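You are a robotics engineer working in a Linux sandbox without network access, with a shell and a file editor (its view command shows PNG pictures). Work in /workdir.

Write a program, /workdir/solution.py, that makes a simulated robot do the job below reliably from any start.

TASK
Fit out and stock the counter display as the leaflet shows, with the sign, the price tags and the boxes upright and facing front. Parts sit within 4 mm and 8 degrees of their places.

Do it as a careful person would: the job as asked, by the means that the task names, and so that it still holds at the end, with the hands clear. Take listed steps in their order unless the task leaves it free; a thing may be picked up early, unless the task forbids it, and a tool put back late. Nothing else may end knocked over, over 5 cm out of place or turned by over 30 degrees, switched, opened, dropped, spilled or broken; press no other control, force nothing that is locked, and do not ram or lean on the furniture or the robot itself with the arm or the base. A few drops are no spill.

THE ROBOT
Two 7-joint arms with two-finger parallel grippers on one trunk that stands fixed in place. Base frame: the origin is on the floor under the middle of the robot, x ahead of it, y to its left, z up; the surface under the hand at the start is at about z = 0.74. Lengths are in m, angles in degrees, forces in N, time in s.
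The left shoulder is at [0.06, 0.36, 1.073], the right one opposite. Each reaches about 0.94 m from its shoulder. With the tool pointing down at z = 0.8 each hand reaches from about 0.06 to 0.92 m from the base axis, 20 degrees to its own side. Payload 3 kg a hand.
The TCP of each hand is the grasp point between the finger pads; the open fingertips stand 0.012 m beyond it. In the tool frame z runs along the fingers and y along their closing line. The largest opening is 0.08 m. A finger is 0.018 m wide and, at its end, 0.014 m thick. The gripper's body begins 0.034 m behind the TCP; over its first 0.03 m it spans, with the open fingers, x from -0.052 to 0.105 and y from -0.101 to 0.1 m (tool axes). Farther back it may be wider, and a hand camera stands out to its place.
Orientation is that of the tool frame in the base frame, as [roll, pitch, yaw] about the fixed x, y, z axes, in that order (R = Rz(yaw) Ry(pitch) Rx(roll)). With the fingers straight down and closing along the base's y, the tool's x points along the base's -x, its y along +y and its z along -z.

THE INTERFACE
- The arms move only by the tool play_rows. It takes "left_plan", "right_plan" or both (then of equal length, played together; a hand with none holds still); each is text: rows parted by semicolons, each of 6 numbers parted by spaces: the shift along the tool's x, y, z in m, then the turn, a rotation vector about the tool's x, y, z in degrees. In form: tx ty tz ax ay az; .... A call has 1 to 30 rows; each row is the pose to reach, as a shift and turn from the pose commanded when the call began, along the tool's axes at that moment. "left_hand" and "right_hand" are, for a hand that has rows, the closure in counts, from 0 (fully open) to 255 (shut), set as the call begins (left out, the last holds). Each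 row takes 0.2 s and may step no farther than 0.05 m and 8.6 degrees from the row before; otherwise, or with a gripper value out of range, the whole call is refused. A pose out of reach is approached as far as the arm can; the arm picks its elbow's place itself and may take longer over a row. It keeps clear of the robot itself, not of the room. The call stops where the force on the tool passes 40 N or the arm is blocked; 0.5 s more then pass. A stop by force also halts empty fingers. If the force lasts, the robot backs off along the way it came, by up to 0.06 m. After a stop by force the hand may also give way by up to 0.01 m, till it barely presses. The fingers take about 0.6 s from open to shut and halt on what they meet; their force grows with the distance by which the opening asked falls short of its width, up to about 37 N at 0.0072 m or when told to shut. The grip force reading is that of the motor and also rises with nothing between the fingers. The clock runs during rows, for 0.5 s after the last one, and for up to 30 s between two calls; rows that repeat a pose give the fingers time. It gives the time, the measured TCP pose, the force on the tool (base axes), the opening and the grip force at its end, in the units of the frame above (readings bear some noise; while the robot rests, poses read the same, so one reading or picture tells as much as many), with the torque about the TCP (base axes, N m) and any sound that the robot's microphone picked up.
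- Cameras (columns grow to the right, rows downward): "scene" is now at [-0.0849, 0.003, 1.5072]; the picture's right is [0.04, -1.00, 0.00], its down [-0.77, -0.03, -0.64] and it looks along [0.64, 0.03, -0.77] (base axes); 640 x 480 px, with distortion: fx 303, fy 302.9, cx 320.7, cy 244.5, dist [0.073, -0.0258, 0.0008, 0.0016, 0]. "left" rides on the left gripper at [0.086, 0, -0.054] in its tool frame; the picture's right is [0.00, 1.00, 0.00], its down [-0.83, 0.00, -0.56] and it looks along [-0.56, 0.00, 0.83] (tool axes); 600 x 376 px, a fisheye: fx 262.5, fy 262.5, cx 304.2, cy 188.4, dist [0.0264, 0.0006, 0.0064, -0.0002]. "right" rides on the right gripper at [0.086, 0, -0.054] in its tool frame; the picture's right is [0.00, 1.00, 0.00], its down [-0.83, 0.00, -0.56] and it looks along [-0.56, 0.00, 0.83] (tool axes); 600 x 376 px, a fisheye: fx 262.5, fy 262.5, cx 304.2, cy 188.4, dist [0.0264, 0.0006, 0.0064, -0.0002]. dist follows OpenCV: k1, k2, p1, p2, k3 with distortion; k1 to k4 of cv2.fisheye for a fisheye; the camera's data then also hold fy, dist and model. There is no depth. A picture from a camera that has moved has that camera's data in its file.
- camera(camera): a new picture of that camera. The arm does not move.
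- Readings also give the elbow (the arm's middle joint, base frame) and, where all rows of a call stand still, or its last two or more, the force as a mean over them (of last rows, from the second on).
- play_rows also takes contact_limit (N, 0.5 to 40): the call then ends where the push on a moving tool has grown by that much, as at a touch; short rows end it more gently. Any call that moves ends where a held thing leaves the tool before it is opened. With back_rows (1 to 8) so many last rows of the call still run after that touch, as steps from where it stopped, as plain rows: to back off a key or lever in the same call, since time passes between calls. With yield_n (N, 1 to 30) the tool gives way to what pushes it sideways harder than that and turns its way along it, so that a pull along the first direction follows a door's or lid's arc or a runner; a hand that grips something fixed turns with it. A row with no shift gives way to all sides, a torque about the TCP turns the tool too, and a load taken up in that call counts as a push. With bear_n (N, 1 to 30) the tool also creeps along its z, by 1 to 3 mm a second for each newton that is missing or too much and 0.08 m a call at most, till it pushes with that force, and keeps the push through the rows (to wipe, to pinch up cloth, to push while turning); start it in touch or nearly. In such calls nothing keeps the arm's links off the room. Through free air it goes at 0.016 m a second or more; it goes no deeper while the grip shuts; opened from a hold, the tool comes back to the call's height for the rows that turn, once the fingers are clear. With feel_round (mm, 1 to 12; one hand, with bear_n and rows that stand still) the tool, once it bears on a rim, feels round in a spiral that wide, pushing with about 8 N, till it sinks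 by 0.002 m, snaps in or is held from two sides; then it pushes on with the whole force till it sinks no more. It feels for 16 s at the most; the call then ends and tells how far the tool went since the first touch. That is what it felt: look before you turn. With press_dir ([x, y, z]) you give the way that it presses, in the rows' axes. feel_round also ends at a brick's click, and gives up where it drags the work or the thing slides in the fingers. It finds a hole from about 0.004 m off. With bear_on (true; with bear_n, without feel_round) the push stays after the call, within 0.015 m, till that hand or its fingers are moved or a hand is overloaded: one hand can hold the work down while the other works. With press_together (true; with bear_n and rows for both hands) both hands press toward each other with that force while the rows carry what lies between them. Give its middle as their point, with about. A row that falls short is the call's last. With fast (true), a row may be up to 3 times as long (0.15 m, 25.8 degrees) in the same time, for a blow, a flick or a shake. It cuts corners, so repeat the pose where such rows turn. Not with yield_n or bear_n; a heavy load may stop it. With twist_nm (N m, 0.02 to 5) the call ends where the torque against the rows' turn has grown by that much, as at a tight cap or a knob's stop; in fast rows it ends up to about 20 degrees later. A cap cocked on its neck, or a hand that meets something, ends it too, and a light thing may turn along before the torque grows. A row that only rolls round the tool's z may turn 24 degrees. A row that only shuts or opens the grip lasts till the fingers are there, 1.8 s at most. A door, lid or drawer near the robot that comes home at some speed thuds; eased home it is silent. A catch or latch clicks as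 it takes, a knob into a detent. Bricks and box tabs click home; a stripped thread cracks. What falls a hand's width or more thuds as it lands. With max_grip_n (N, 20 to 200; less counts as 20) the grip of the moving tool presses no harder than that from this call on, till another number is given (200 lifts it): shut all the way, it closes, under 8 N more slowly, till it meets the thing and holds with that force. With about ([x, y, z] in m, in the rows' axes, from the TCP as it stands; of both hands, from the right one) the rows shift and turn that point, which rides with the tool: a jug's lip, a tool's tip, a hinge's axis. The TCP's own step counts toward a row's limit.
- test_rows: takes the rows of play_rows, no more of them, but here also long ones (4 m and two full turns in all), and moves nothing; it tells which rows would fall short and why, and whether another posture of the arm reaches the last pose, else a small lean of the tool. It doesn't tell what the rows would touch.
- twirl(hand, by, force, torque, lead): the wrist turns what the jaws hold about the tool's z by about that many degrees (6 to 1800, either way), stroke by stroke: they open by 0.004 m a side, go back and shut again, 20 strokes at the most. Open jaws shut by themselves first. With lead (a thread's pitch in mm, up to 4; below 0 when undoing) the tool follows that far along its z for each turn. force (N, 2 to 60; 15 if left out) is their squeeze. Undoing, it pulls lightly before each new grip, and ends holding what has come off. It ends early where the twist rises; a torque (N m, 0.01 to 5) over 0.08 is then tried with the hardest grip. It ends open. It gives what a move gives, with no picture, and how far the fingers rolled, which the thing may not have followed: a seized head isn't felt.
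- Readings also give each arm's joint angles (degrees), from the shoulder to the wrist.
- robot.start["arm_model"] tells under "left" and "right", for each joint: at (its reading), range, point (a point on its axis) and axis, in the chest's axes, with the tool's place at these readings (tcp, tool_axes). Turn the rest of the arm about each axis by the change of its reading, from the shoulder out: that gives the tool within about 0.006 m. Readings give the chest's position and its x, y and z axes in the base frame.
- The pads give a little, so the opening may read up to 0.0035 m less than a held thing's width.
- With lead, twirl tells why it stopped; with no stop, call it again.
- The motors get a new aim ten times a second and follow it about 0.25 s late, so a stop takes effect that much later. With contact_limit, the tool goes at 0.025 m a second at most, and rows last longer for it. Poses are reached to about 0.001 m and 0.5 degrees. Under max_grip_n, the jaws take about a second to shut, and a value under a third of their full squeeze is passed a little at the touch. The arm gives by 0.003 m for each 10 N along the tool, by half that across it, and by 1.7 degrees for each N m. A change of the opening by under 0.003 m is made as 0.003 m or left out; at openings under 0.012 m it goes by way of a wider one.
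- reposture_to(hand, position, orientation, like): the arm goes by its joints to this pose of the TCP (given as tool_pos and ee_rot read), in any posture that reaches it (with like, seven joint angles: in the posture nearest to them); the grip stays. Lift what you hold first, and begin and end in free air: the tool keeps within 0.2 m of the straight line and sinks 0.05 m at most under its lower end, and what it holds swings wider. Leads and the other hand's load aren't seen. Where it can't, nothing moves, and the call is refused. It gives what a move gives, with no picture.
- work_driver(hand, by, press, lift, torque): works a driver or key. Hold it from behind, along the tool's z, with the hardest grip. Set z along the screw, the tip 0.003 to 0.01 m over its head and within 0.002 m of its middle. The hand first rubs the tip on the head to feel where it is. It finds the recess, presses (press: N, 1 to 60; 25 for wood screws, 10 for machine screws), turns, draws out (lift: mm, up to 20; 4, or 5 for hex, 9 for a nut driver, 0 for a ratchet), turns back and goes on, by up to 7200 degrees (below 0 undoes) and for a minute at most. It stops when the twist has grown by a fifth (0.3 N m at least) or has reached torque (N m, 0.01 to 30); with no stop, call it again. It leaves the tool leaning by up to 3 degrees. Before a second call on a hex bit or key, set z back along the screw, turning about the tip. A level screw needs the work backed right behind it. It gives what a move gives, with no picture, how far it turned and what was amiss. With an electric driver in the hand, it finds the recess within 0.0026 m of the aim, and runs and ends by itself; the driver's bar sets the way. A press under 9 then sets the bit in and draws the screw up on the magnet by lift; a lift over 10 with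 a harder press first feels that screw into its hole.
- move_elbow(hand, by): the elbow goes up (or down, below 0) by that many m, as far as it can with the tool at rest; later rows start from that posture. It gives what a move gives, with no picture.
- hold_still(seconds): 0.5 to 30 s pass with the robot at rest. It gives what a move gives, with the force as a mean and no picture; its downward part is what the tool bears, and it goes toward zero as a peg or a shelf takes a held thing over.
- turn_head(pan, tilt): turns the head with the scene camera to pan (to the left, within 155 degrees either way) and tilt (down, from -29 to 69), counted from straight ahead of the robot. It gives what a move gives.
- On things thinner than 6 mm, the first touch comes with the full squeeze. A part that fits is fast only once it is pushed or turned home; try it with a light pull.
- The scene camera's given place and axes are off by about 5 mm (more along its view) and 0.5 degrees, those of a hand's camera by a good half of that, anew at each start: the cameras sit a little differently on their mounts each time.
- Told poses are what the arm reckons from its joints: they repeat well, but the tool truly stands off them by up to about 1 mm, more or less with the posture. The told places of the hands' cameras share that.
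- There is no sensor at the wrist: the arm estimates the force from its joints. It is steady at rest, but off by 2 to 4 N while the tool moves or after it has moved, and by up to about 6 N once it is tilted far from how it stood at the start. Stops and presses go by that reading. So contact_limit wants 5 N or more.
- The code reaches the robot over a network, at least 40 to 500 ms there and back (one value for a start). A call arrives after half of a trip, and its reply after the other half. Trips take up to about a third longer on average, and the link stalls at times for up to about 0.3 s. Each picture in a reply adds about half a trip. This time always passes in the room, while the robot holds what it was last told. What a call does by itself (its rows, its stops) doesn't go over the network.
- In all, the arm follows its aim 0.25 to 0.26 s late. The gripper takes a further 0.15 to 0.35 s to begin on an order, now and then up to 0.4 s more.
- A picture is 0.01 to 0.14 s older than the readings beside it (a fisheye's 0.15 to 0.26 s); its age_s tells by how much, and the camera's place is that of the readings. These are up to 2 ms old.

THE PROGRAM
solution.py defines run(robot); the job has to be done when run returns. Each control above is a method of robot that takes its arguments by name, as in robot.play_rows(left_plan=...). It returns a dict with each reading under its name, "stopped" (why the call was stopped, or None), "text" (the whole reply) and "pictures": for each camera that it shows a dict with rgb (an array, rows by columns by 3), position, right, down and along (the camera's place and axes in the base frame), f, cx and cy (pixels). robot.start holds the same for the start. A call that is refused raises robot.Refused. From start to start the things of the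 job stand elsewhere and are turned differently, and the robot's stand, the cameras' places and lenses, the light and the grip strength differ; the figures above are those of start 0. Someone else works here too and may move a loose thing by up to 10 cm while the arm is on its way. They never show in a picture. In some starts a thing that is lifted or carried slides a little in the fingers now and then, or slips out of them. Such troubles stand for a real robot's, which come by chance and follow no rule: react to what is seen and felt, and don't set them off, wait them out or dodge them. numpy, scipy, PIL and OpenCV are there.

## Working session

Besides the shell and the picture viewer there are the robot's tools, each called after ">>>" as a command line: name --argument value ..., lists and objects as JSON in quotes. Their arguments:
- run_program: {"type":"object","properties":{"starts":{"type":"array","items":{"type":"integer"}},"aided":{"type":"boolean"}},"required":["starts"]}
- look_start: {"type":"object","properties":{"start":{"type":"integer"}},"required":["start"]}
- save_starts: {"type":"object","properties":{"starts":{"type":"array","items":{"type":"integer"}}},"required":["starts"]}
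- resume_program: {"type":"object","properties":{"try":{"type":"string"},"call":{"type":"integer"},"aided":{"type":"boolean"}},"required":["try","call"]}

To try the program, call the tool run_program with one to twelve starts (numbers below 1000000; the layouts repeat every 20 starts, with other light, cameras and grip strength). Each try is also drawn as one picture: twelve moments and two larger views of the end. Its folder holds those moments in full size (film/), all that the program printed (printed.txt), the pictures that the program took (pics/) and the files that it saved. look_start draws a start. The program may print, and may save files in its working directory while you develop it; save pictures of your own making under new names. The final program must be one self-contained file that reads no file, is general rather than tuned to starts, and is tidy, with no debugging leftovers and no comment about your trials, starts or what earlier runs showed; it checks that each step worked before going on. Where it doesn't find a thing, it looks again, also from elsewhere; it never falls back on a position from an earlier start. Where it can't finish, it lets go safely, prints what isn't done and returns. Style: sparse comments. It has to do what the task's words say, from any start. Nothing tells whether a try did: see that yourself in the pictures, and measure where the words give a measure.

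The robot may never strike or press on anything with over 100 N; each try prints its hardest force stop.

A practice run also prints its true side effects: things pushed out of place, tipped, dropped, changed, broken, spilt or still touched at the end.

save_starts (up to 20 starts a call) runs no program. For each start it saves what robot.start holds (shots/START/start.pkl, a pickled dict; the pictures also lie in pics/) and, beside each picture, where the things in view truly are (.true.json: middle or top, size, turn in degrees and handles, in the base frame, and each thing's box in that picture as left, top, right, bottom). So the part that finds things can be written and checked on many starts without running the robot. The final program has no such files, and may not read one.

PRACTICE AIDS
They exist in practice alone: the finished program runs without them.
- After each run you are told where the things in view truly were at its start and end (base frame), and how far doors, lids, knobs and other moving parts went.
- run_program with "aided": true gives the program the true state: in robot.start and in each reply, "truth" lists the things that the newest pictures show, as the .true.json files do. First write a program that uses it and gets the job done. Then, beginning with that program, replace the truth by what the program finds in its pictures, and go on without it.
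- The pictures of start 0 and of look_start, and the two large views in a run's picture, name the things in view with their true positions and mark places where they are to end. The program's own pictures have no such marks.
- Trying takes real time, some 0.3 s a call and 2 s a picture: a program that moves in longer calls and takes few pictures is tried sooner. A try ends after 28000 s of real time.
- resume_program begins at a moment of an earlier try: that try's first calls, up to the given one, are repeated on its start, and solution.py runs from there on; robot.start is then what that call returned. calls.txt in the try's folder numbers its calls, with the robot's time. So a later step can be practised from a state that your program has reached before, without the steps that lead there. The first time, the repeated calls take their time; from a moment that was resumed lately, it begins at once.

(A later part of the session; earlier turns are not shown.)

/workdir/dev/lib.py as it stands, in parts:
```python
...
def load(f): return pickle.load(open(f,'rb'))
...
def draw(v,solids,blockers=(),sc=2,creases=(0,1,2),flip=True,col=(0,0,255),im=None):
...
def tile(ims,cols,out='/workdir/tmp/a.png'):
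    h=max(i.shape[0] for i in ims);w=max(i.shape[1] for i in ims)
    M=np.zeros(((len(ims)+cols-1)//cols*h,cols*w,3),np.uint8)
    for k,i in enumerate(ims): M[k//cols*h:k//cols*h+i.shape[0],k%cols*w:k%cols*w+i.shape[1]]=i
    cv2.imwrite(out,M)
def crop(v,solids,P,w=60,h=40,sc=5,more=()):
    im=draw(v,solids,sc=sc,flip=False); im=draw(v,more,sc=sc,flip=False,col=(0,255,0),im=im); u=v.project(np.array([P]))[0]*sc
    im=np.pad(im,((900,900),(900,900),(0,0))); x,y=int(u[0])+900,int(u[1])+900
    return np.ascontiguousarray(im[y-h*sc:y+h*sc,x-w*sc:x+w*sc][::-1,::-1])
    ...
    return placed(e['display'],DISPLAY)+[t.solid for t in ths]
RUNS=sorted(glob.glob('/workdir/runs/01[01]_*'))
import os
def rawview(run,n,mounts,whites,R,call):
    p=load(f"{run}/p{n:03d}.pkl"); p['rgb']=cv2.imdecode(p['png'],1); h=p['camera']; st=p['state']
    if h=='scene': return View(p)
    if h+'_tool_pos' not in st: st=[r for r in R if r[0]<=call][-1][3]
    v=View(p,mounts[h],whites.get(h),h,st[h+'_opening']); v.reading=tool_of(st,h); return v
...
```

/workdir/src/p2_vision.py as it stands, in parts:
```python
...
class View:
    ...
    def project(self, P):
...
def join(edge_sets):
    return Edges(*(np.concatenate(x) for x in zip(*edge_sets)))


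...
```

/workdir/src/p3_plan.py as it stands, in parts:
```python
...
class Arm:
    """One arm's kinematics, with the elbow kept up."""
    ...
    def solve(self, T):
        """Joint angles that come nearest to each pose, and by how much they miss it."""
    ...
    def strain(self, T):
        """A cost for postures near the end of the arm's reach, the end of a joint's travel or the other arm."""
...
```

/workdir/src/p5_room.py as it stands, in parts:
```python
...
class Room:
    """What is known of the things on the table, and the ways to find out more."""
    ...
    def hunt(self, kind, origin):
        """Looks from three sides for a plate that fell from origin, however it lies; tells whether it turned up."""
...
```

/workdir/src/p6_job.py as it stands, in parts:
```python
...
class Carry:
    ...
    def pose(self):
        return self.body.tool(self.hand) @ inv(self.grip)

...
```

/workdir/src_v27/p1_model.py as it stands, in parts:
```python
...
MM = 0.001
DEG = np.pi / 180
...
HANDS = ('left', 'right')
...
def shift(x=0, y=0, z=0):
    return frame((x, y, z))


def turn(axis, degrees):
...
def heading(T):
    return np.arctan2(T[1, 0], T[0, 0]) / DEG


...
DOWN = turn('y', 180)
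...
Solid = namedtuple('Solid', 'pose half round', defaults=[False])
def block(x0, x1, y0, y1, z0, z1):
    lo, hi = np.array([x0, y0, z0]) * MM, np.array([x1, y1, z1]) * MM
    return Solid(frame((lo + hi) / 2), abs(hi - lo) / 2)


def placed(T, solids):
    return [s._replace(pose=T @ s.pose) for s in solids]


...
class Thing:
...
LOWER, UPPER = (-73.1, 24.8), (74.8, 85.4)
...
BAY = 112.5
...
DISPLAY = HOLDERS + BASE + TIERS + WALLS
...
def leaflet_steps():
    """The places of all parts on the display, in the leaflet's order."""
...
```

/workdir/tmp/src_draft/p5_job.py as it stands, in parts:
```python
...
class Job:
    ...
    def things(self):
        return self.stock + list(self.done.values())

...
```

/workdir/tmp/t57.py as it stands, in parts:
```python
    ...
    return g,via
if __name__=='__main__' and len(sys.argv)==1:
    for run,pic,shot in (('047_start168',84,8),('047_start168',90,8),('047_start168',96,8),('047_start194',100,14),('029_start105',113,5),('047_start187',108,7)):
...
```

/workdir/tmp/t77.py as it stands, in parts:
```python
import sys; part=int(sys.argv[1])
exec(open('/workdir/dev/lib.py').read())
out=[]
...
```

>>> run_program --starts '[0,1,2,7,8,10,14,16]' --aided true

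```text
start 0: the program ran to its end; ended at 619 s after 302 calls; force stops 0; side effects: none; picture: runs/058_start0/film.png
truly, at the start (base frame, m): counter display middle [0.699, -0.027, 0.797], turned 1.0 degrees; white price tag middle [0.353, -0.029, 0.779], turned -93.0 degrees; red price tag middle [0.366, 0.19, 0.779], turned -93.0 degrees; yellow price tag middle [0.347, -0.139, 0.779], turned -93.0 degrees; green price tag middle [0.359, 0.08, 0.779], turned -93.0 degrees; shelf divider middle [0.424, 0.197, 0.784], turned -93.0 degrees; shelf divider middle [0.404, -0.152, 0.784], turned -93.0 degrees; header sign middle [0.414, 0.022, 0.825], turned -93.0 degrees; mini cling film roll middle [0.412, 0.37, 0.767], turned 2.0 degrees; mini cling film roll middle [0.413, 0.458, 0.767], turned -2.0 degrees; mini cling film roll middle [0.413, 0.546, 0.767], turned 1.0 degrees; mini cling film box middle [0.637, 0.349, 0.766], turned 1.0 degrees; mini cling film box middle [0.637, 0.424, 0.766], turned -1.0 degrees; mini cling film box middle [0.638, 0.499, 0.766], turned 0.0 degrees; mini cling film box middle [0.638, 0.574, 0.766], turned -2.0 degrees; snack bag roll middle [0.418, -0.309, 0.767], turned -177.0 degrees
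truly, at the end (base frame, m): counter display middle [0.699, -0.027, 0.797], turned 1.0 degrees; white price tag middle [0.445, -0.06, 0.769], turned -97.0 degrees; red price tag middle [0.815, -0.171, 0.777], turned 1.0 degrees; yellow price tag middle [0.587, -0.028, 0.838], turned 1.0 degrees; green price tag middle [0.812, -0.022, 0.838], turned 1.0 degrees; shelf divider middle [0.509, 0.322, 0.788], turned 80.0 degrees; shelf divider middle [0.697, 0.048, 0.859], turned -89.0 degrees; header sign middle [0.696, 0.12, 0.9], turned 1.0 degrees; mini cling film roll middle [0.412, 0.37, 0.767], turned 2.0 degrees; mini cling film roll middle [0.413, 0.458, 0.767], turned -2.0 degrees; mini cling film roll middle [0.413, 0.546, 0.767], turned 1.0 degrees; mini cling film box middle [0.637, 0.349, 0.766], turned 1.0 degrees; mini cling film box middle [0.637, 0.424, 0.766], turned -1.0 degrees; mini cling film box middle [0.638, 0.499, 0.766], turned 0.0 degrees; mini cling film box middle [0.638, 0.574, 0.766], turned -2.0 degrees; snack bag roll middle [0.418, -0.309, 0.767], turned -177.0 degrees

start 1: the program ran to its end; ended at 661 s after 298 calls; force stops 0; side effects: none; picture: runs/058_start1/film.png
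truly, at the start (base frame, m): counter display middle [0.605, 0.03, 0.797], turned -95.0 degrees; white price tag middle [0.304, -0.023, 0.779], turned -92.0 degrees; red price tag middle [0.313, 0.196, 0.779], turned -92.0 degrees; yellow price tag middle [0.3, -0.133, 0.779], turned -92.0 degrees; green price tag middle [0.309, 0.087, 0.779], turned -92.0 degrees; shelf divider middle [0.371, 0.204, 0.784], turned -92.0 degrees; shelf divider middle [0.357, -0.146, 0.784], turned -92.0 degrees; header sign middle [0.364, 0.029, 0.825], turned -92.0 degrees; mini cling film roll middle [0.432, 0.364, 0.767], turned 2.0 degrees; mini cling film roll middle [0.432, 0.452, 0.767], turned -2.0 degrees; mini cling film roll middle [0.432, 0.54, 0.767], turned 1.0 degrees; mini cling film box middle [0.657, 0.343, 0.766], turned 1.0 degrees; mini cling film box middle [0.657, 0.418, 0.766], turned -1.0 degrees; mini cling film box middle [0.657, 0.493, 0.766], turned 0.0 degrees; mini cling film box middle [0.657, 0.568, 0.766], turned -2.0 degrees; snack bag roll middle [0.513, -0.305, 0.767], turned -176.0 degrees
truly, at the end (base frame, m): counter display middle [0.605, 0.03, 0.797], turned -95.0 degrees; white price tag middle [0.468, 0.154, 0.777], turned -94.0 degrees; red price tag middle [0.419, 0.093, 0.741], turned -92.0 degrees; yellow price tag middle [0.422, -0.041, 0.754], turned -95.0 degrees; green price tag middle [0.542, -0.03, 0.774], turned -95.0 degrees; shelf divider middle [0.541, 0.071, 0.779], turned -4.0 degrees; shelf divider middle [0.679, 0.024, 0.859], turned -5.0 degrees; header sign middle [0.754, 0.018, 0.9], turned -95.0 degrees; mini cling film roll middle [0.432, 0.364, 0.767], turned 2.0 degrees; mini cling film roll middle [0.432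, 0.452, 0.767], turned -2.0 degrees; mini cling film roll middle [0.432, 0.54, 0.767], turned 1.0 degrees; mini cling film box middle [0.657, 0.343, 0.766], turned 1.0 degrees; mini cling film box middle [0.657, 0.418, 0.766], turned -1.0 degrees; mini cling film box middle [0.657, 0.493, 0.766], turned 0.0 degrees; mini cling film box middle [0.657, 0.568, 0.766], turned -2.0 degrees; snack bag roll middle [0.513, -0.305, 0.767], turned -176.0 degrees

start 2: the program ran to its end; ended at 666 s after 331 calls; force stops 0; side effects: none; picture: runs/058_start2/film.png
truly, at the start (base frame, m): counter display middle [0.611, 0.172, 0.797], turned -91.0 degrees; white price tag middle [0.335, 0.139, 0.779], turned -91.0 degrees; red price tag middle [0.339, 0.359, 0.779], turned -91.0 degrees; yellow price tag middle [0.333, 0.029, 0.779], turned -91.0 degrees; green price tag middle [0.337, 0.249, 0.779], turned -91.0 degrees; shelf divider middle [0.397, 0.368, 0.784], turned -91.0 degrees; shelf divider middle [0.391, 0.018, 0.784], turned -91.0 degrees; header sign middle [0.394, 0.193, 0.825], turned -91.0 degrees; mini cling film roll middle [0.437, 0.518, 0.767], turned 3.0 degrees; mini cling film roll middle [0.436, 0.606, 0.767], turned -1.0 degrees; mini cling film roll middle [0.436, 0.694, 0.767], turned 2.0 degrees; mini cling film box middle [0.662, 0.5, 0.766], turned 2.0 degrees; mini cling film box middle [0.662, 0.575, 0.766], turned 0.0 degrees; mini cling film box middle [0.661, 0.65, 0.766], turned 1.0 degrees; mini cling film box middle [0.66, 0.725, 0.766], turned -1.0 degrees; snack bag roll middle [0.459, -0.159, 0.767], turned -179.0 degrees
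truly, at the end (base frame, m): counter display middle [0.611, 0.172, 0.797], turned -91.0 degrees; white price tag middle [0.437, 0.289, 0.759], turned -91.0 degrees; red price tag middle [0.467, 0.043, 0.793], turned -92.0 degrees; yellow price tag middle [0.616, 0.284, 0.838], turned -91.0 degrees; green price tag middle [0.61, 0.06, 0.838], turned -92.0 degrees; shelf divider middle [0.685, 0.17, 0.859], turned -1.0 degrees; shelf divider middle [0.497, 0.131, 0.808], turned -150.0 degrees; header sign middle [0.758, 0.167, 0.9], turned -91.0 degrees; mini cling film roll middle [0.437, 0.518, 0.767], turned 3.0 degrees; mini cling film roll middle [0.436, 0.606, 0.767], turned -1.0 degrees; mini cling film roll middle [0.436, 0.694, 0.767], turned 2.0 degrees; mini cling film box middle [0.662, 0.5, 0.766], turned 2.0 degrees; mini cling film box middle [0.662, 0.575, 0.766], turned 0.0 degrees; mini cling film box middle [0.661, 0.65, 0.766], turned 1.0 degrees; mini cling film box middle [0.66, 0.725, 0.766], turned -1.0 degrees; snack bag roll middle [0.459, -0.159, 0.767], turned -179.0 degrees

start 7: the program ran to its end; ended at 595 s after 293 calls; force stops 0; side effects: none; picture: runs/058_start7/film.png
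truly, at the start (base frame, m): counter display middle [0.741, 0.135, 0.797], turned 2.0 degrees; white price tag middle [0.305, 0.071, 0.779], turned -89.0 degrees; red price tag middle [0.302, 0.291, 0.779], turned -89.0 degrees; yellow price tag middle [0.306, -0.039, 0.779], turned -89.0 degrees; green price tag middle [0.303, 0.181, 0.779], turned -89.0 degrees; shelf divider middle [0.36, 0.301, 0.784], turned -89.0 degrees; shelf divider middle [0.364, -0.049, 0.784], turned -89.0 degrees; header sign middle [0.362, 0.126, 0.825], turned -89.0 degrees; mini cling film roll middle [0.401, 0.457, 0.767], turned 1.0 degrees; mini cling film roll middle [0.403, 0.544, 0.767], turned -3.0 degrees; mini cling film roll middle [0.405, 0.632, 0.767], turned 0.0 degrees; mini cling film box middle [0.625, 0.431, 0.766], turned 0.0 degrees; mini cling film box middle [0.627, 0.506, 0.766], turned -2.0 degrees; mini cling film box middle [0.629, 0.581, 0.766], turned -1.0 degrees; mini cling film box middle [0.631, 0.656, 0.766], turned -3.0 degrees; snack bag roll middle [0.467, -0.212, 0.767], turned -177.0 degrees
truly, at the end (base frame, m): counter display middle [0.741, 0.135, 0.797], turned 2.0 degrees; white price tag middle [0.635, -0.016, 0.777], turned 2.0 degrees; red price tag middle [0.859, -0.006, 0.777], turned 2.0 degrees; yellow price tag middle [0.627, 0.157, 0.83], turned 3.0 degrees; green price tag middle [0.853, 0.141, 0.838], turned 2.0 degrees; shelf divider middle [0.738, 0.21, 0.859], turned 92.0 degrees; shelf divider middle [0.692, 0.072, 0.776], turned -88.0 degrees; header sign middle [0.735, 0.282, 0.9], turned 2.0 degrees; mini cling film roll middle [0.401, 0.457, 0.767], turned 1.0 degrees; mini cling film box middle [0.625, 0.431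, 0.766], turned 0.0 degrees; mini cling film box middle [0.627, 0.506, 0.766], turned -2.0 degrees; mini cling film box middle [0.629, 0.581, 0.766], turned -1.0 degrees; mini cling film box middle [0.631, 0.656, 0.766], turned -3.0 degrees; snack bag roll middle [0.467, -0.212, 0.767], turned -177.0 degrees; snack bag roll middle [0.468, -0.3, 0.767], turned 179.0 degrees; snack bag roll middle [0.469, -0.388, 0.767], turned -178.0 degrees

start 8: the program ran to its end; ended at 883 s after 405 calls; force stops 0; side effects: none; picture: runs/058_start8/film.png
truly, at the start (base frame, m): counter display middle [0.723, 0.112, 0.797], turned -8.0 degrees; white price tag middle [0.355, 0.069, 0.779], turned -91.0 degrees; red price tag middle [0.358, 0.289, 0.779], turned -91.0 degrees; yellow price tag middle [0.353, -0.041, 0.779], turned -91.0 degrees; green price tag middle [0.356, 0.179, 0.779], turned -91.0 degrees; shelf divider middle [0.416, 0.298, 0.784], turned -91.0 degrees; shelf divider middle [0.411, -0.052, 0.784], turned -91.0 degrees; header sign middle [0.414, 0.123, 0.825], turned -91.0 degrees; mini cling film roll middle [0.43, 0.453, 0.767], turned 4.0 degrees; mini cling film roll middle [0.426, 0.54, 0.767], turned 0.0 degrees; mini cling film roll middle [0.422, 0.628, 0.767], turned 3.0 degrees; mini cling film box middle [0.655, 0.442, 0.766], turned 3.0 degrees; mini cling film box middle [0.652, 0.517, 0.766], turned 1.0 degrees; mini cling film box middle [0.649, 0.592, 0.766], turned 3.0 degrees; mini cling film box middle [0.645, 0.667, 0.766], turned 1.0 degrees; snack bag roll middle [0.416, -0.204, 0.767], turned -180.0 degrees
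truly, at the end (base frame, m): counter display middle [0.723, 0.112, 0.797], turned -8.0 degrees; white price tag middle [0.592, -0.018, 0.777], turned -8.0 degrees; red price tag middle [0.814, -0.049, 0.785], turned -8.0 degrees; yellow price tag middle [0.568, 0.104, 0.781], turned -8.0 degrees; green price tag middle [0.834, 0.098, 0.838], turned -7.0 degrees; shelf divider middle [0.771, 0.183, 0.84], turned -98.0 degrees; shelf divider middle [0.713, 0.04, 0.798], turned -98.0 degrees; header sign middle [0.744, 0.257, 0.9], turned -8.0 degrees; mini cling film roll middle [0.43, 0.453, 0.767], turned 4.0 degrees; mini cling film roll middle [0.426, 0.54, 0.767], turned 0.0 degrees; mini cling film box middle [0.655, 0.442, 0.766], turned 3.0 degrees; mini cling film box middle [0.652, 0.517, 0.766], turned 1.0 degrees; mini cling film box middle [0.649, 0.592, 0.766], turned 3.0 degrees; mini cling film box middle [0.645, 0.667, 0.766], turned 1.0 degrees; snack bag roll middle [0.416, -0.204, 0.767], turned -180.0 degrees; snack bag roll middle [0.413, -0.292, 0.767], turned 176.0 degrees
sign: it does not go into its place

start 10: the program ran to its end; ended at 604 s after 281 calls; force stops 0; side effects: none; picture: runs/058_start10/film.png
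truly, at the start (base frame, m): counter display middle [0.613, 0.019, 0.797], turned -93.0 degrees; white price tag middle [0.327, -0.029, 0.779], turned -90.0 degrees; red price tag middle [0.329, 0.191, 0.779], turned -90.0 degrees; yellow price tag middle [0.327, -0.139, 0.779], turned -90.0 degrees; green price tag middle [0.328, 0.081, 0.779], turned -90.0 degrees; shelf divider middle [0.387, 0.201, 0.784], turned -90.0 degrees; shelf divider middle [0.385, -0.149, 0.784], turned -90.0 degrees; header sign middle [0.386, 0.026, 0.825], turned -90.0 degrees; mini cling film roll middle [0.4, 0.379, 0.767], turned 0.0 degrees; mini cling film roll middle [0.403, 0.467, 0.767], turned -4.0 degrees; mini cling film roll middle [0.407, 0.555, 0.767], turned -1.0 degrees; mini cling film box middle [0.624, 0.351, 0.766], turned -1.0 degrees; mini cling film box middle [0.627, 0.426, 0.766], turned -3.0 degrees; mini cling film box middle [0.63, 0.501, 0.766], turned -2.0 degrees; mini cling film box middle [0.632, 0.576, 0.766], turned -4.0 degrees; snack bag roll middle [0.5, -0.33, 0.767], turned -177.0 degrees
truly, at the end (base frame, m): counter display middle [0.613, 0.019, 0.797], turned -93.0 degrees; white price tag middle [0.473, 0.138, 0.777], turned -93.0 degrees; red price tag middle [0.461, -0.086, 0.777], turned -93.0 degrees; yellow price tag middle [0.326, -0.139, 0.779], turned -90.0 degrees; green price tag middle [0.562, -0.027, 0.775], turned -93.0 degrees; shelf divider middle [0.54, 0.023, 0.798], turned -3.0 degrees; shelf divider middle [0.687, 0.015, 0.859], turned 177.0 degrees; header sign middle [0.76, 0.011, 0.9], turned -93.0 degrees; mini cling film roll middle [0.4, 0.379, 0.767], turned 0.0 degrees; mini cling film roll middle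 [0.403, 0.467, 0.767], turned -4.0 degrees; mini cling film roll middle [0.407, 0.555, 0.767], turned -1.0 degrees; mini cling film box middle [0.624, 0.351, 0.766], turned -1.0 degrees; mini cling film box middle [0.627, 0.426, 0.766], turned -3.0 degrees; mini cling film box middle [0.63, 0.501, 0.766], turned -2.0 degrees; mini cling film box middle [0.632, 0.576, 0.766], turned -4.0 degrees; snack bag roll middle [0.5, -0.33, 0.767], turned -177.0 degrees

start 14: the program ran to its end; ended at 606 s after 302 calls; force stops 0; side effects: none; picture: runs/058_start14/film.png
truly, at the start (base frame, m): counter display middle [0.69, 0.01, 0.797], turned -91.0 degrees; white price tag middle [0.431, -0.029, 0.779], turned -90.0 degrees; red price tag middle [0.431, 0.191, 0.779], turned -90.0 degrees; yellow price tag middle [0.431, -0.139, 0.779], turned -90.0 degrees; green price tag middle [0.431, 0.081, 0.779], turned -90.0 degrees; shelf divider middle [0.489, 0.202, 0.784], turned -90.0 degrees; shelf divider middle [0.489, -0.148, 0.784], turned -90.0 degrees; header sign middle [0.489, 0.027, 0.825], turned -90.0 degrees; mini cling film roll middle [0.515, 0.365, 0.767], turned 1.0 degrees; mini cling film roll middle [0.517, 0.453, 0.767], turned -3.0 degrees; mini cling film roll middle [0.518, 0.541, 0.767], turned 0.0 degrees; mini cling film box middle [0.74, 0.341, 0.766], turned 0.0 degrees; mini cling film box middle [0.741, 0.416, 0.766], turned -2.0 degrees; mini cling film box middle [0.742, 0.491, 0.766], turned 0.0 degrees; mini cling film box middle [0.744, 0.566, 0.766], turned -2.0 degrees; snack bag roll middle [0.528, -0.3, 0.767], turned -179.0 degrees
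truly, at the end (base frame, m): counter display middle [0.69, 0.01, 0.797], turned -91.0 degrees; white price tag middle [0.431, -0.028, 0.779], turned -90.0 degrees; red price tag middle [0.542, -0.1, 0.777], turned -91.0 degrees; yellow price tag middle [0.431, -0.139, 0.779], turned -90.0 degrees; green price tag middle [0.69, -0.103, 0.838], turned -91.0 degrees; shelf divider middle [0.764, 0.009, 0.859], turned -1.0 degrees; shelf divider middle [0.489, -0.148, 0.784], turned -90.0 degrees; header sign middle [0.839, 0.007, 0.9], turned -91.0 degrees; mini cling film roll middle [0.515, 0.365, 0.767], turned 1.0 degrees; mini cling film roll middle [0.517, 0.453, 0.767], turned -3.0 degrees; mini cling film roll middle [0.518, 0.541, 0.767], turned 0.0 degrees; mini cling film box middle [0.74, 0.341, 0.766], turned 0.0 degrees; mini cling film box middle [0.741, 0.416, 0.766], turned -2.0 degrees; mini cling film box middle [0.744, 0.566, 0.766], turned -2.0 degrees; snack bag roll middle [0.528, -0.3, 0.767], turned -179.0 degrees; snack bag roll middle [0.526, -0.388, 0.767], turned 177.0 degrees

start 16: the program ran to its end; ended at 572 s after 292 calls; force stops 0; side effects: none; picture: runs/058_start16/film.png
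truly, at the start (base frame, m): counter display middle [0.635, 0.084, 0.797], turned -92.0 degrees; white price tag middle [0.354, 0.019, 0.779], turned -88.0 degrees; red price tag middle [0.347, 0.239, 0.779], turned -88.0 degrees; yellow price tag middle [0.357, -0.091, 0.779], turned -88.0 degrees; green price tag middle [0.35, 0.129, 0.779], turned -88.0 degrees; shelf divider middle [0.405, 0.251, 0.784], turned -88.0 degrees; shelf divider middle [0.415, -0.099, 0.784], turned -88.0 degrees; header sign middle [0.41, 0.076, 0.825], turned -88.0 degrees; mini cling film roll middle [0.465, 0.417, 0.767], turned 1.0 degrees; mini cling film roll middle [0.467, 0.505, 0.767], turned -3.0 degrees; mini cling film roll middle [0.469, 0.593, 0.767], turned 0.0 degrees; mini cling film box middle [0.689, 0.391, 0.766], turned 0.0 degrees; mini cling film box middle [0.691, 0.466, 0.766], turned -2.0 degrees; mini cling film box middle [0.693, 0.541, 0.766], turned -1.0 degrees; mini cling film box middle [0.695, 0.616, 0.766], turned -3.0 degrees; snack bag roll middle [0.478, -0.27, 0.767], turned -177.0 degrees
truly, at the end (base frame, m): counter display middle [0.635, 0.084, 0.797], turned -92.0 degrees; white price tag middle [0.493, 0.201, 0.777], turned -92.0 degrees; red price tag middle [0.484, -0.022, 0.777], turned -92.0 degrees; yellow price tag middle [0.596, 0.143, 0.775], turned -90.0 degrees; green price tag middle [0.632, -0.029, 0.838], turned -92.0 degrees; shelf divider middle [0.561, 0.087, 0.798], turned -2.0 degrees; shelf divider middle [0.71, 0.08, 0.859], turned 178.0 degrees; header sign middle [0.781, 0.077, 0.9], turned -92.0 degrees; mini cling film roll middle [0.465, 0.417, 0.767], turned 1.0 degrees; mini cling film roll middle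 [0.467, 0.505, 0.767], turned -3.0 degrees; mini cling film roll middle [0.469, 0.593, 0.767], turned 0.0 degrees; mini cling film box middle [0.689, 0.391, 0.766], turned 0.0 degrees; mini cling film box middle [0.691, 0.466, 0.766], turned -2.0 degrees; mini cling film box middle [0.693, 0.541, 0.766], turned -1.0 degrees; mini cling film box middle [0.695, 0.616, 0.766], turned -3.0 degrees; snack bag roll middle [0.478, -0.27, 0.767], turned -177.0 degrees
```

```bash
cd /workdir; grep -h FALLEN runs/058_*/log.txt | cut -c8-150; cat > tmp/f1.py <<'EOF'
exec(open('/workdir/dev/lib.py').read())
def samples(pat='058_*'):
    out=[]
    for run in sorted(glob.glob('/workdir/runs/'+pat)):
        E,R=load(run+'/ev.pkl')
        for e in E:
            if e['what']=='fallen':
                e['run']=run; e['views']=[rawview(run,e['pic']-k,e['mounts'],e['whites'],R,e['call']) for k in (2,1,0)]
                out.append(e)
    return out
if __name__=='__main__':
    S=samples(); ims=[]
    for i,e in enumerate(S):
        P=np.array(e['true'][0]['centre']) if e['true'] else e['pose'][:3,3]
        v=min(e['views'],key=lambda v:norm(v.project(P[None])[0]-v.centre))
        im=crop(v,[],P,w=110,h=80,sc=1); cv2.putText(im,str(i),(3,18),0,0.6,(0,0,255),2); ims.append(im)
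    tile(ims,6)
EOF
python3 tmp/f1.py
```

```text
divider 2 p18 #81 [0.695 0.048 0.909] [([0.697, 0.048, 0.859], -89.0, 0)]
divider 1 p24 #116 [0.570 0.086 1.042] [([0.509, 0.322, 0.788], 80.0, 148), ([0.697, 0.048, 0.859], -89.0, 0)]
yellow tag 1 p36 #191 [0.587 -0.028 0.918] [([0.587, -0.028, 0.838], 1.0, 0)]
white tag 1 p49 #261 [0.442 -0.061 0.896] [([0.445, -0.06, 0.769], -97.0, 180)]
divider 1 p18 #82 [0.679 0.025 0.938] [([0.679, 0.024, 0.859], -5.0, 0)]
divider 2 p24 #119 [0.537 0.032 0.864] [([0.541, 0.071, 0.779], -4.0, 95), ([0.679, 0.024, 0.859], -5.0, 0)]
yellow tag 1 p37 #184 [0.439 -0.006 0.935] [([0.422, -0.041, 0.754], -95.0, 64)]
green tag 1 p43 #216 [0.590 -0.073 0.916] [([0.542, -0.03, 0.774], -95.0, 77)]
red tag 1 p55 #298 [0.421 0.041 0.860] [([0.419, 0.093, 0.741], -92.0, 90)]
divider 2 p18 #81 [0.689 0.015 0.928] [([0.687, 0.015, 0.859], 177.0, 0)]
yellow tag 0 p36 #184 [0.326 -0.139 0.825] [([0.327, -0.139, 0.779], -90.0, 0)]
green tag 1 p42 #217 [0.571 -0.053 0.943] [([0.562, -0.027, 0.775], -93.0, 90)]
divider 0 p24 #104 [0.489 -0.147 0.834] [([0.489, -0.149, 0.784], -90.0, 0)]
yellow tag 0 p37 #195 [0.431 -0.138 0.822] [([0.431, -0.139, 0.779], -90.0, 0)]
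green tag 1 p44 #234 [0.691 -0.101 0.918] [([0.69, -0.103, 0.838], -91.0, 0)]
white tag 0 p50 #269 [0.431 -0.026 0.804] [([0.431, -0.028, 0.779], -90.0, 0)]
divider 2 p18 #70 [0.706 0.081 0.912] [([0.71, 0.08, 0.859], 178.0, 0)]
divider 1 p24 #109 [0.560 0.087 0.878] [([0.561, 0.087, 0.798], -2.0, 0), ([0.71, 0.08, 0.859], 178.0, 0)]
yellow tag 1 p36 #173 [0.641 0.196 0.918] [([0.596, 0.143, 0.775], -90.0, 90)]
white tag 1 p48 #256 [0.492 0.202 0.858] [([0.493, 0.201, 0.777], -92.0, 0)]
divider 1 p24 #120 [0.507 0.143 0.997] [([0.497, 0.131, 0.808], -150.0, 0)]
white tag 2 p51 #275 [0.472 0.286 0.834] [([0.437, 0.289, 0.759], -91.0, 105)]
red tag 1 p59 #331 [0.463 0.064 0.870] [([0.467, 0.043, 0.793], -92.0, 0)]
divider 1 p24 #119 [0.697 0.071 1.014] [([0.692, 0.072, 0.776], -88.0, 90)]
yellow tag 2 p36 #192 [0.628 0.129 0.889] [([0.627, 0.156, 0.831], 2.0, 98)]
white tag 1 p48 #256 [0.634 -0.016 0.857] [([0.635, -0.016, 0.777], 2.0, 0)]
divider 1 p18 #68 [0.735 0.185 0.951] [([0.771, 0.183, 0.84], -99.0, 95)]
divider 2 p24 #106 [0.713 0.041 0.850] [([0.771, 0.183, 0.84], -99.0, 95), ([0.713, 0.04, 0.798], -98.0, 0)]
yellow tag 1 p52 #289 [0.596 0.121 0.919] [([0.568, 0.104, 0.781], -8.0, 57)]
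white tag 1 p64 #361 [0.592 -0.018 0.858] [([0.592, -0.018, 0.777], -8.0, 0)]
red tag 1 p71 #405 [0.816 -0.048 0.900] [([0.814, -0.049, 0.785], -8.0, 14)]
```

View /workdir/tmp/a.png

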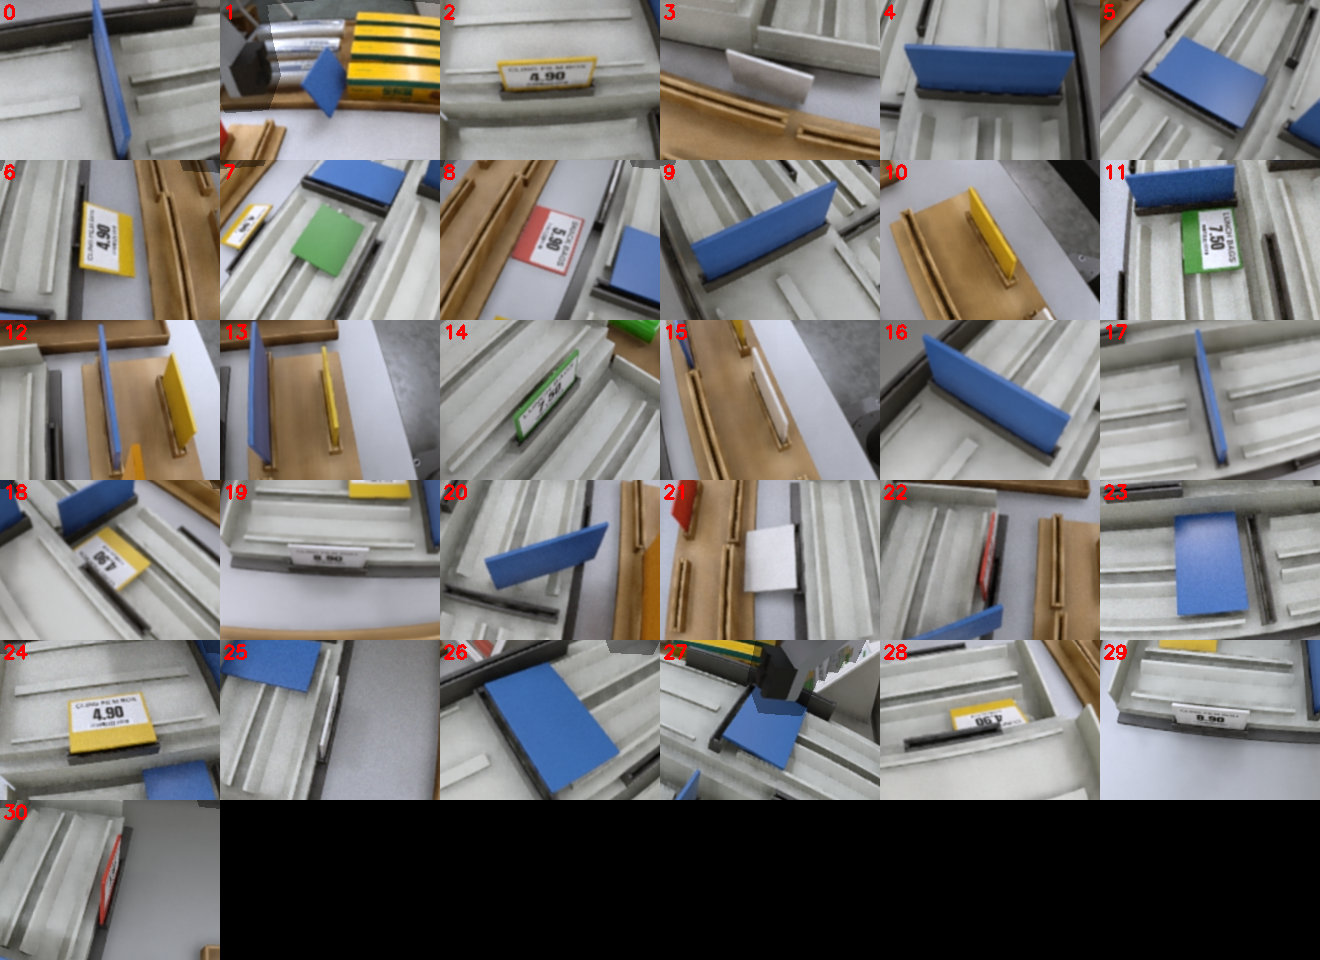

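```bash
cd /workdir && cat > tmp/f2.py <<'EOF'
__name__='x'; exec(open('/workdir/tmp/f1.py').read())
import json
UN=np.array([MM]*3+[DEG]*3)
def dev(*a): pass
def fmt(v, d=1): return '[' + ' '.join('%.*f' % (d, x) for x in v) + ']'
def mock(e):
    r=Room(None,[p.kind for p in leaflet_steps()]); r.display=e['display']; r.things=[Thing(KINDS[k],p) for k,p in e['things']]
    r.rack=[Solid(*s) for s in e['rack']]; it=iter(e['views']); r.look_at=lambda *a,**k: next(it); return r
def good(S): return [(i,e) for i,e in enumerate(S) if i in (1,3,5,6,7,8,11,18,20,21,22,23,24,26,28,30,4,10,19) or i>30]
def report(i,e,r,ok,t0,ims):
    t=e['true'][0]; th=r.things[-1] if ok else None
    err=(th.pose[:3,3]-t['centre'])/MM if ok else [0]
    print(i,e['kind'],ok,fmt(err),'tilt',t['tilt'],ok and round(np.arccos(th.pose[2,2])/DEG),'yaw',t['yaw'],ok and round(heading(th.pose)),'%.1fs'%(time.time()-t0))
    P=np.array(t['centre']); v=min(e['views'],key=lambda v:norm(v.project(P[None])[0]-v.centre))
    im=crop(v,[th.solid] if ok else [],P,w=110,h=80,sc=1); cv2.putText(im,str(i),(3,18),0,0.6,(0,0,255),2); ims.append(im)
if len(sys.argv)>1 and sys.argv[1]=='go':
    S=samples(); ims=[]
    for i,e in good(S):
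        if sys.argv[2:] and str(i) not in sys.argv[2:]: continue
        r=mock(e); t0=time.time(); ok=r.hunt(KINDS[e['kind']],e['pose']); report(i,e,r,ok,t0,ims)
    tile(ims,6)
EOF
python3 tmp/f2.py go
```

```text
1 divider True [188.1 -272.6 71.6] tilt 148 0 yaw 80.0 -88 3.3s
3 white tag False [0.0] tilt 180 False yaw -97.0 False 2.7s
4 divider True [0.2 0.4 1.2] tilt 0 0 yaw -5.0 -5 3.5s
5 divider True [0.5 -0.3 2.1] tilt 95 83 yaw -4.0 -4 3.0s
6 yellow tag True [0.5 1.0 2.0] tilt 64 63 yaw -95.0 -95 3.1s
7 green tag True [0.5 0.0 0.7] tilt 77 76 yaw -95.0 -94 2.7s
8 red tag False [0.0] tilt 90 False yaw -92.0 False 2.6s/workdir/tmp/f2.py:13: RuntimeWarning: invalid value encountered in arccos
  print(i,e['kind'],ok,fmt(err),'tilt',t['tilt'],ok and round(np.arccos(th.pose[2,2])/DEG),'yaw',t['yaw'],ok and round(heading(th.pose)),'%.1fs'%(time.time()-t0))
Traceback (most recent call last):
  File "/workdir/tmp/f2.py", line 20, in <module>
    r=mock(e); t0=time.time(); ok=r.hunt(KINDS[e['kind']],e['pose']); report(i,e,r,ok,t0,ims)
                                                                      ~~~~~~^^^^^^^^^^^^^^^^^
  File "/workdir/tmp/f2.py", line 13, in report
    print(i,e['kind'],ok,fmt(err),'tilt',t['tilt'],ok and round(np.arccos(th.pose[2,2])/DEG),'yaw',t['yaw'],ok and round(heading(th.pose)),'%.1fs'%(time.time()-t0))
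                                                          ~~~~~^^^^^^^^^^^^^^^^^^^^^^^^^^^^^
ValueError: cannot convert float NaN to integer
```

```bash
cd /workdir && sed -i 's/round(np.arccos(th.pose\[2,2\])\/DEG)/round(np.arccos(th.pose[2,2].clip(-1,1))\/DEG)/; s/^def dev(\*a): pass/def dev(w,*a):\n    if w=="hunt": print("   sup %.2f ends %.2f n %d"%(a[3].support,a[3].ends,a[3].count),a[3].pose[:3,3].round(3).tolist())/' tmp/f2.py && python3 tmp/f2.py go 3 8 10 11 18 19 20 21 22 23 24 26 28 30; python3 - <<'EOF'
import sys; sys.argv=['x']
exec(open('/workdir/tmp/f2.py').read())
S=samples(); ims=[]
for i in (3,8,21,28):
    e=S[i]
    for v in e['views']:
        P=np.array(e['true'][0]['centre']); ims.append(crop(v,[],P,w=80,h=55,sc=2))
tile(ims,3)
EOF
```

```text
   sup 0.10 ends 0.12 n 29 [0.446, -0.14, 0.772]
3 white tag False [0.0] tilt 180 False yaw -97.0 False 2.3s
   sup 0.95 ends 0.96 n 63 [0.419, 0.093, 0.743]
8 red tag True [0.4 -0.4 2.0] tilt 90 89 yaw -92.0 -92 2.2s
   sup 0.75 ends 0.88 n 125 [0.326, -0.139, 0.782]
10 yellow tag True [-0.2 -0.3 0.0] tilt 0 0 yaw -90.0 -90 2.4s
   sup 0.78 ends 0.82 n 168 [0.561, -0.028, 0.778]
11 green tag True [-0.5 -0.7 2.8] tilt 90 89 yaw -93.0 -93 2.3s
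   sup 0.97 ends 0.96 n 186 [0.596, 0.143, 0.777]
18 yellow tag True [0.2 0.4 2.1] tilt 90 90 yaw -90.0 -90 2.4s
   sup 0.70 ends 0.50 n 124 [0.615, 0.14, 0.779]
19 white tag False [0.0] tilt 0 False yaw -92.0 False 2.4s
   sup 0.98 ends 1.00 n 294 [0.497, 0.132, 0.809]
20 divider True [-2.2 -4.4 -24.0] tilt 0 0 yaw -150.0 -151 2.6s
   sup 0.99 ends 0.97 n 237 [0.438, 0.29, 0.76]
21 white tag True [0.5 0.5 1.0] tilt 105 104 yaw -91.0 -91 2.7s
   sup 0.59 ends 0.69 n 70 [0.467, 0.044, 0.782]
22 red tag False [0.0] tilt 0 False yaw -92.0 False 2.6s
   sup 0.93 ends 0.78 n 251 [0.692, 0.072, 0.777]
23 divider True [-0.2 -0.3 1.4] tilt 90 90 yaw -88.0 -88 2.8s
   sup 0.94 ends 0.88 n 244 [0.627, 0.156, 0.83]
24 yellow tag True [-0.0 0.1 -0.5] tilt 98 96 yaw 2.0 2 2.6s
   sup 1.00 ends 1.00 n 412 [0.771, 0.182, 0.842]
26 divider True [-0.0 -1.0 2.4] tilt 95 85 yaw -99.0 -98 2.9s
   sup 0.90 ends 0.82 n 184 [0.57, 0.103, 0.781]
28 yellow tag True [1.9 -1.4 0.1] tilt 57 57 yaw -8.0 -8 2.5s
   sup 0.99 ends 0.99 n 164 [0.815, -0.051, 0.785]
30 red tag True [1.4 -1.7 -0.5] tilt 14 13 yaw -8.0 -8 2.5s
```

View /workdir/tmp/a.png

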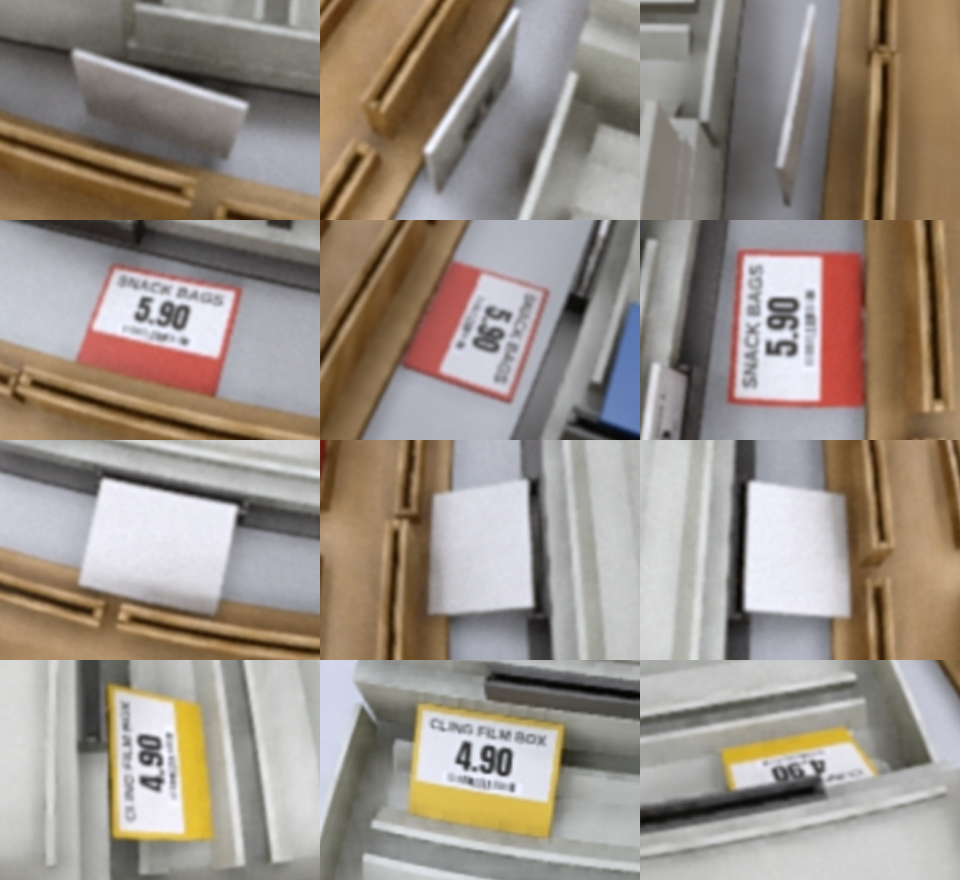

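```bash
cd /workdir && cat > tmp/f3.py <<'EOF'
import sys; sys.argv=['x']
exec(open('/workdir/tmp/f2.py').read())
S=samples()
RAILS=[block(x-85,x+85,y+d-5,y+d+5,z,z+9) for x,(y,z) in ((-BAY,LOWER),(BAY,LOWER),(BAY,UPPER)) for d in (-50,-12,12,50)]+[block(-BAY-85,-BAY+85,UPPER[0]-5,UPPER[0]+5,UPPER[1],UPPER[1]+9)]
ims=[]
for i,k in ((23,1),(24,0)):
    e=S[i]; v=e['views'][k]; D=placed(e['display'],DISPLAY); R=placed(e['display'],RAILS)
    ims.append(draw(v,R,D+R,sc=2)[100:700,150:1050])
tile(ims,1)
st=load('/workdir/shots/0/start.pkl')
for h,s in zip(HANDS,(1,-1)):
    arm=Arm(st,h)
    for tl in (45,70,90):
        T=np.array([shift(0.45,s*0.05,1.12)@turn('x',-s*tl)@turn('z',a)@DOWN for a in range(0,360,30)])
        print(h,tl,arm.strain(T).round(0).astype(int), (arm.solve(T)[0][0]/DEG).round())
EOF
python3 tmp/f3.py
```

```text
left 45 [  1   1   1   1 423 159   1   1   1   1   1   1] [ 29. -19.   0. 140.  55.  49.  -5.]
left 70 [  2   2   2   2 615 437 137   2   2   2   2   2] [ 23. -17.   0. 144.  86.  60. -32.]
left 90 [  2   2   2   2   2 632 316   3   2   2   2   2] [ 17. -12.   0. 147. 102.  78. -47.]
right 45 [  1   1   1   1   1   1   1 159 422   1   1   1] [ 29. -19.   0. 140.  55.  49.  -5.]
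right 70 [  2   2   2   2   2   2 137 437 614   2   2   2] [ 23. -17.   0. 144.  86.  60. -32.]
right 90 [  2   2   2   2   2   3 315 631   2   2   2   2] [ 17. -12.   0. 147. 103.  78. -47.]
```

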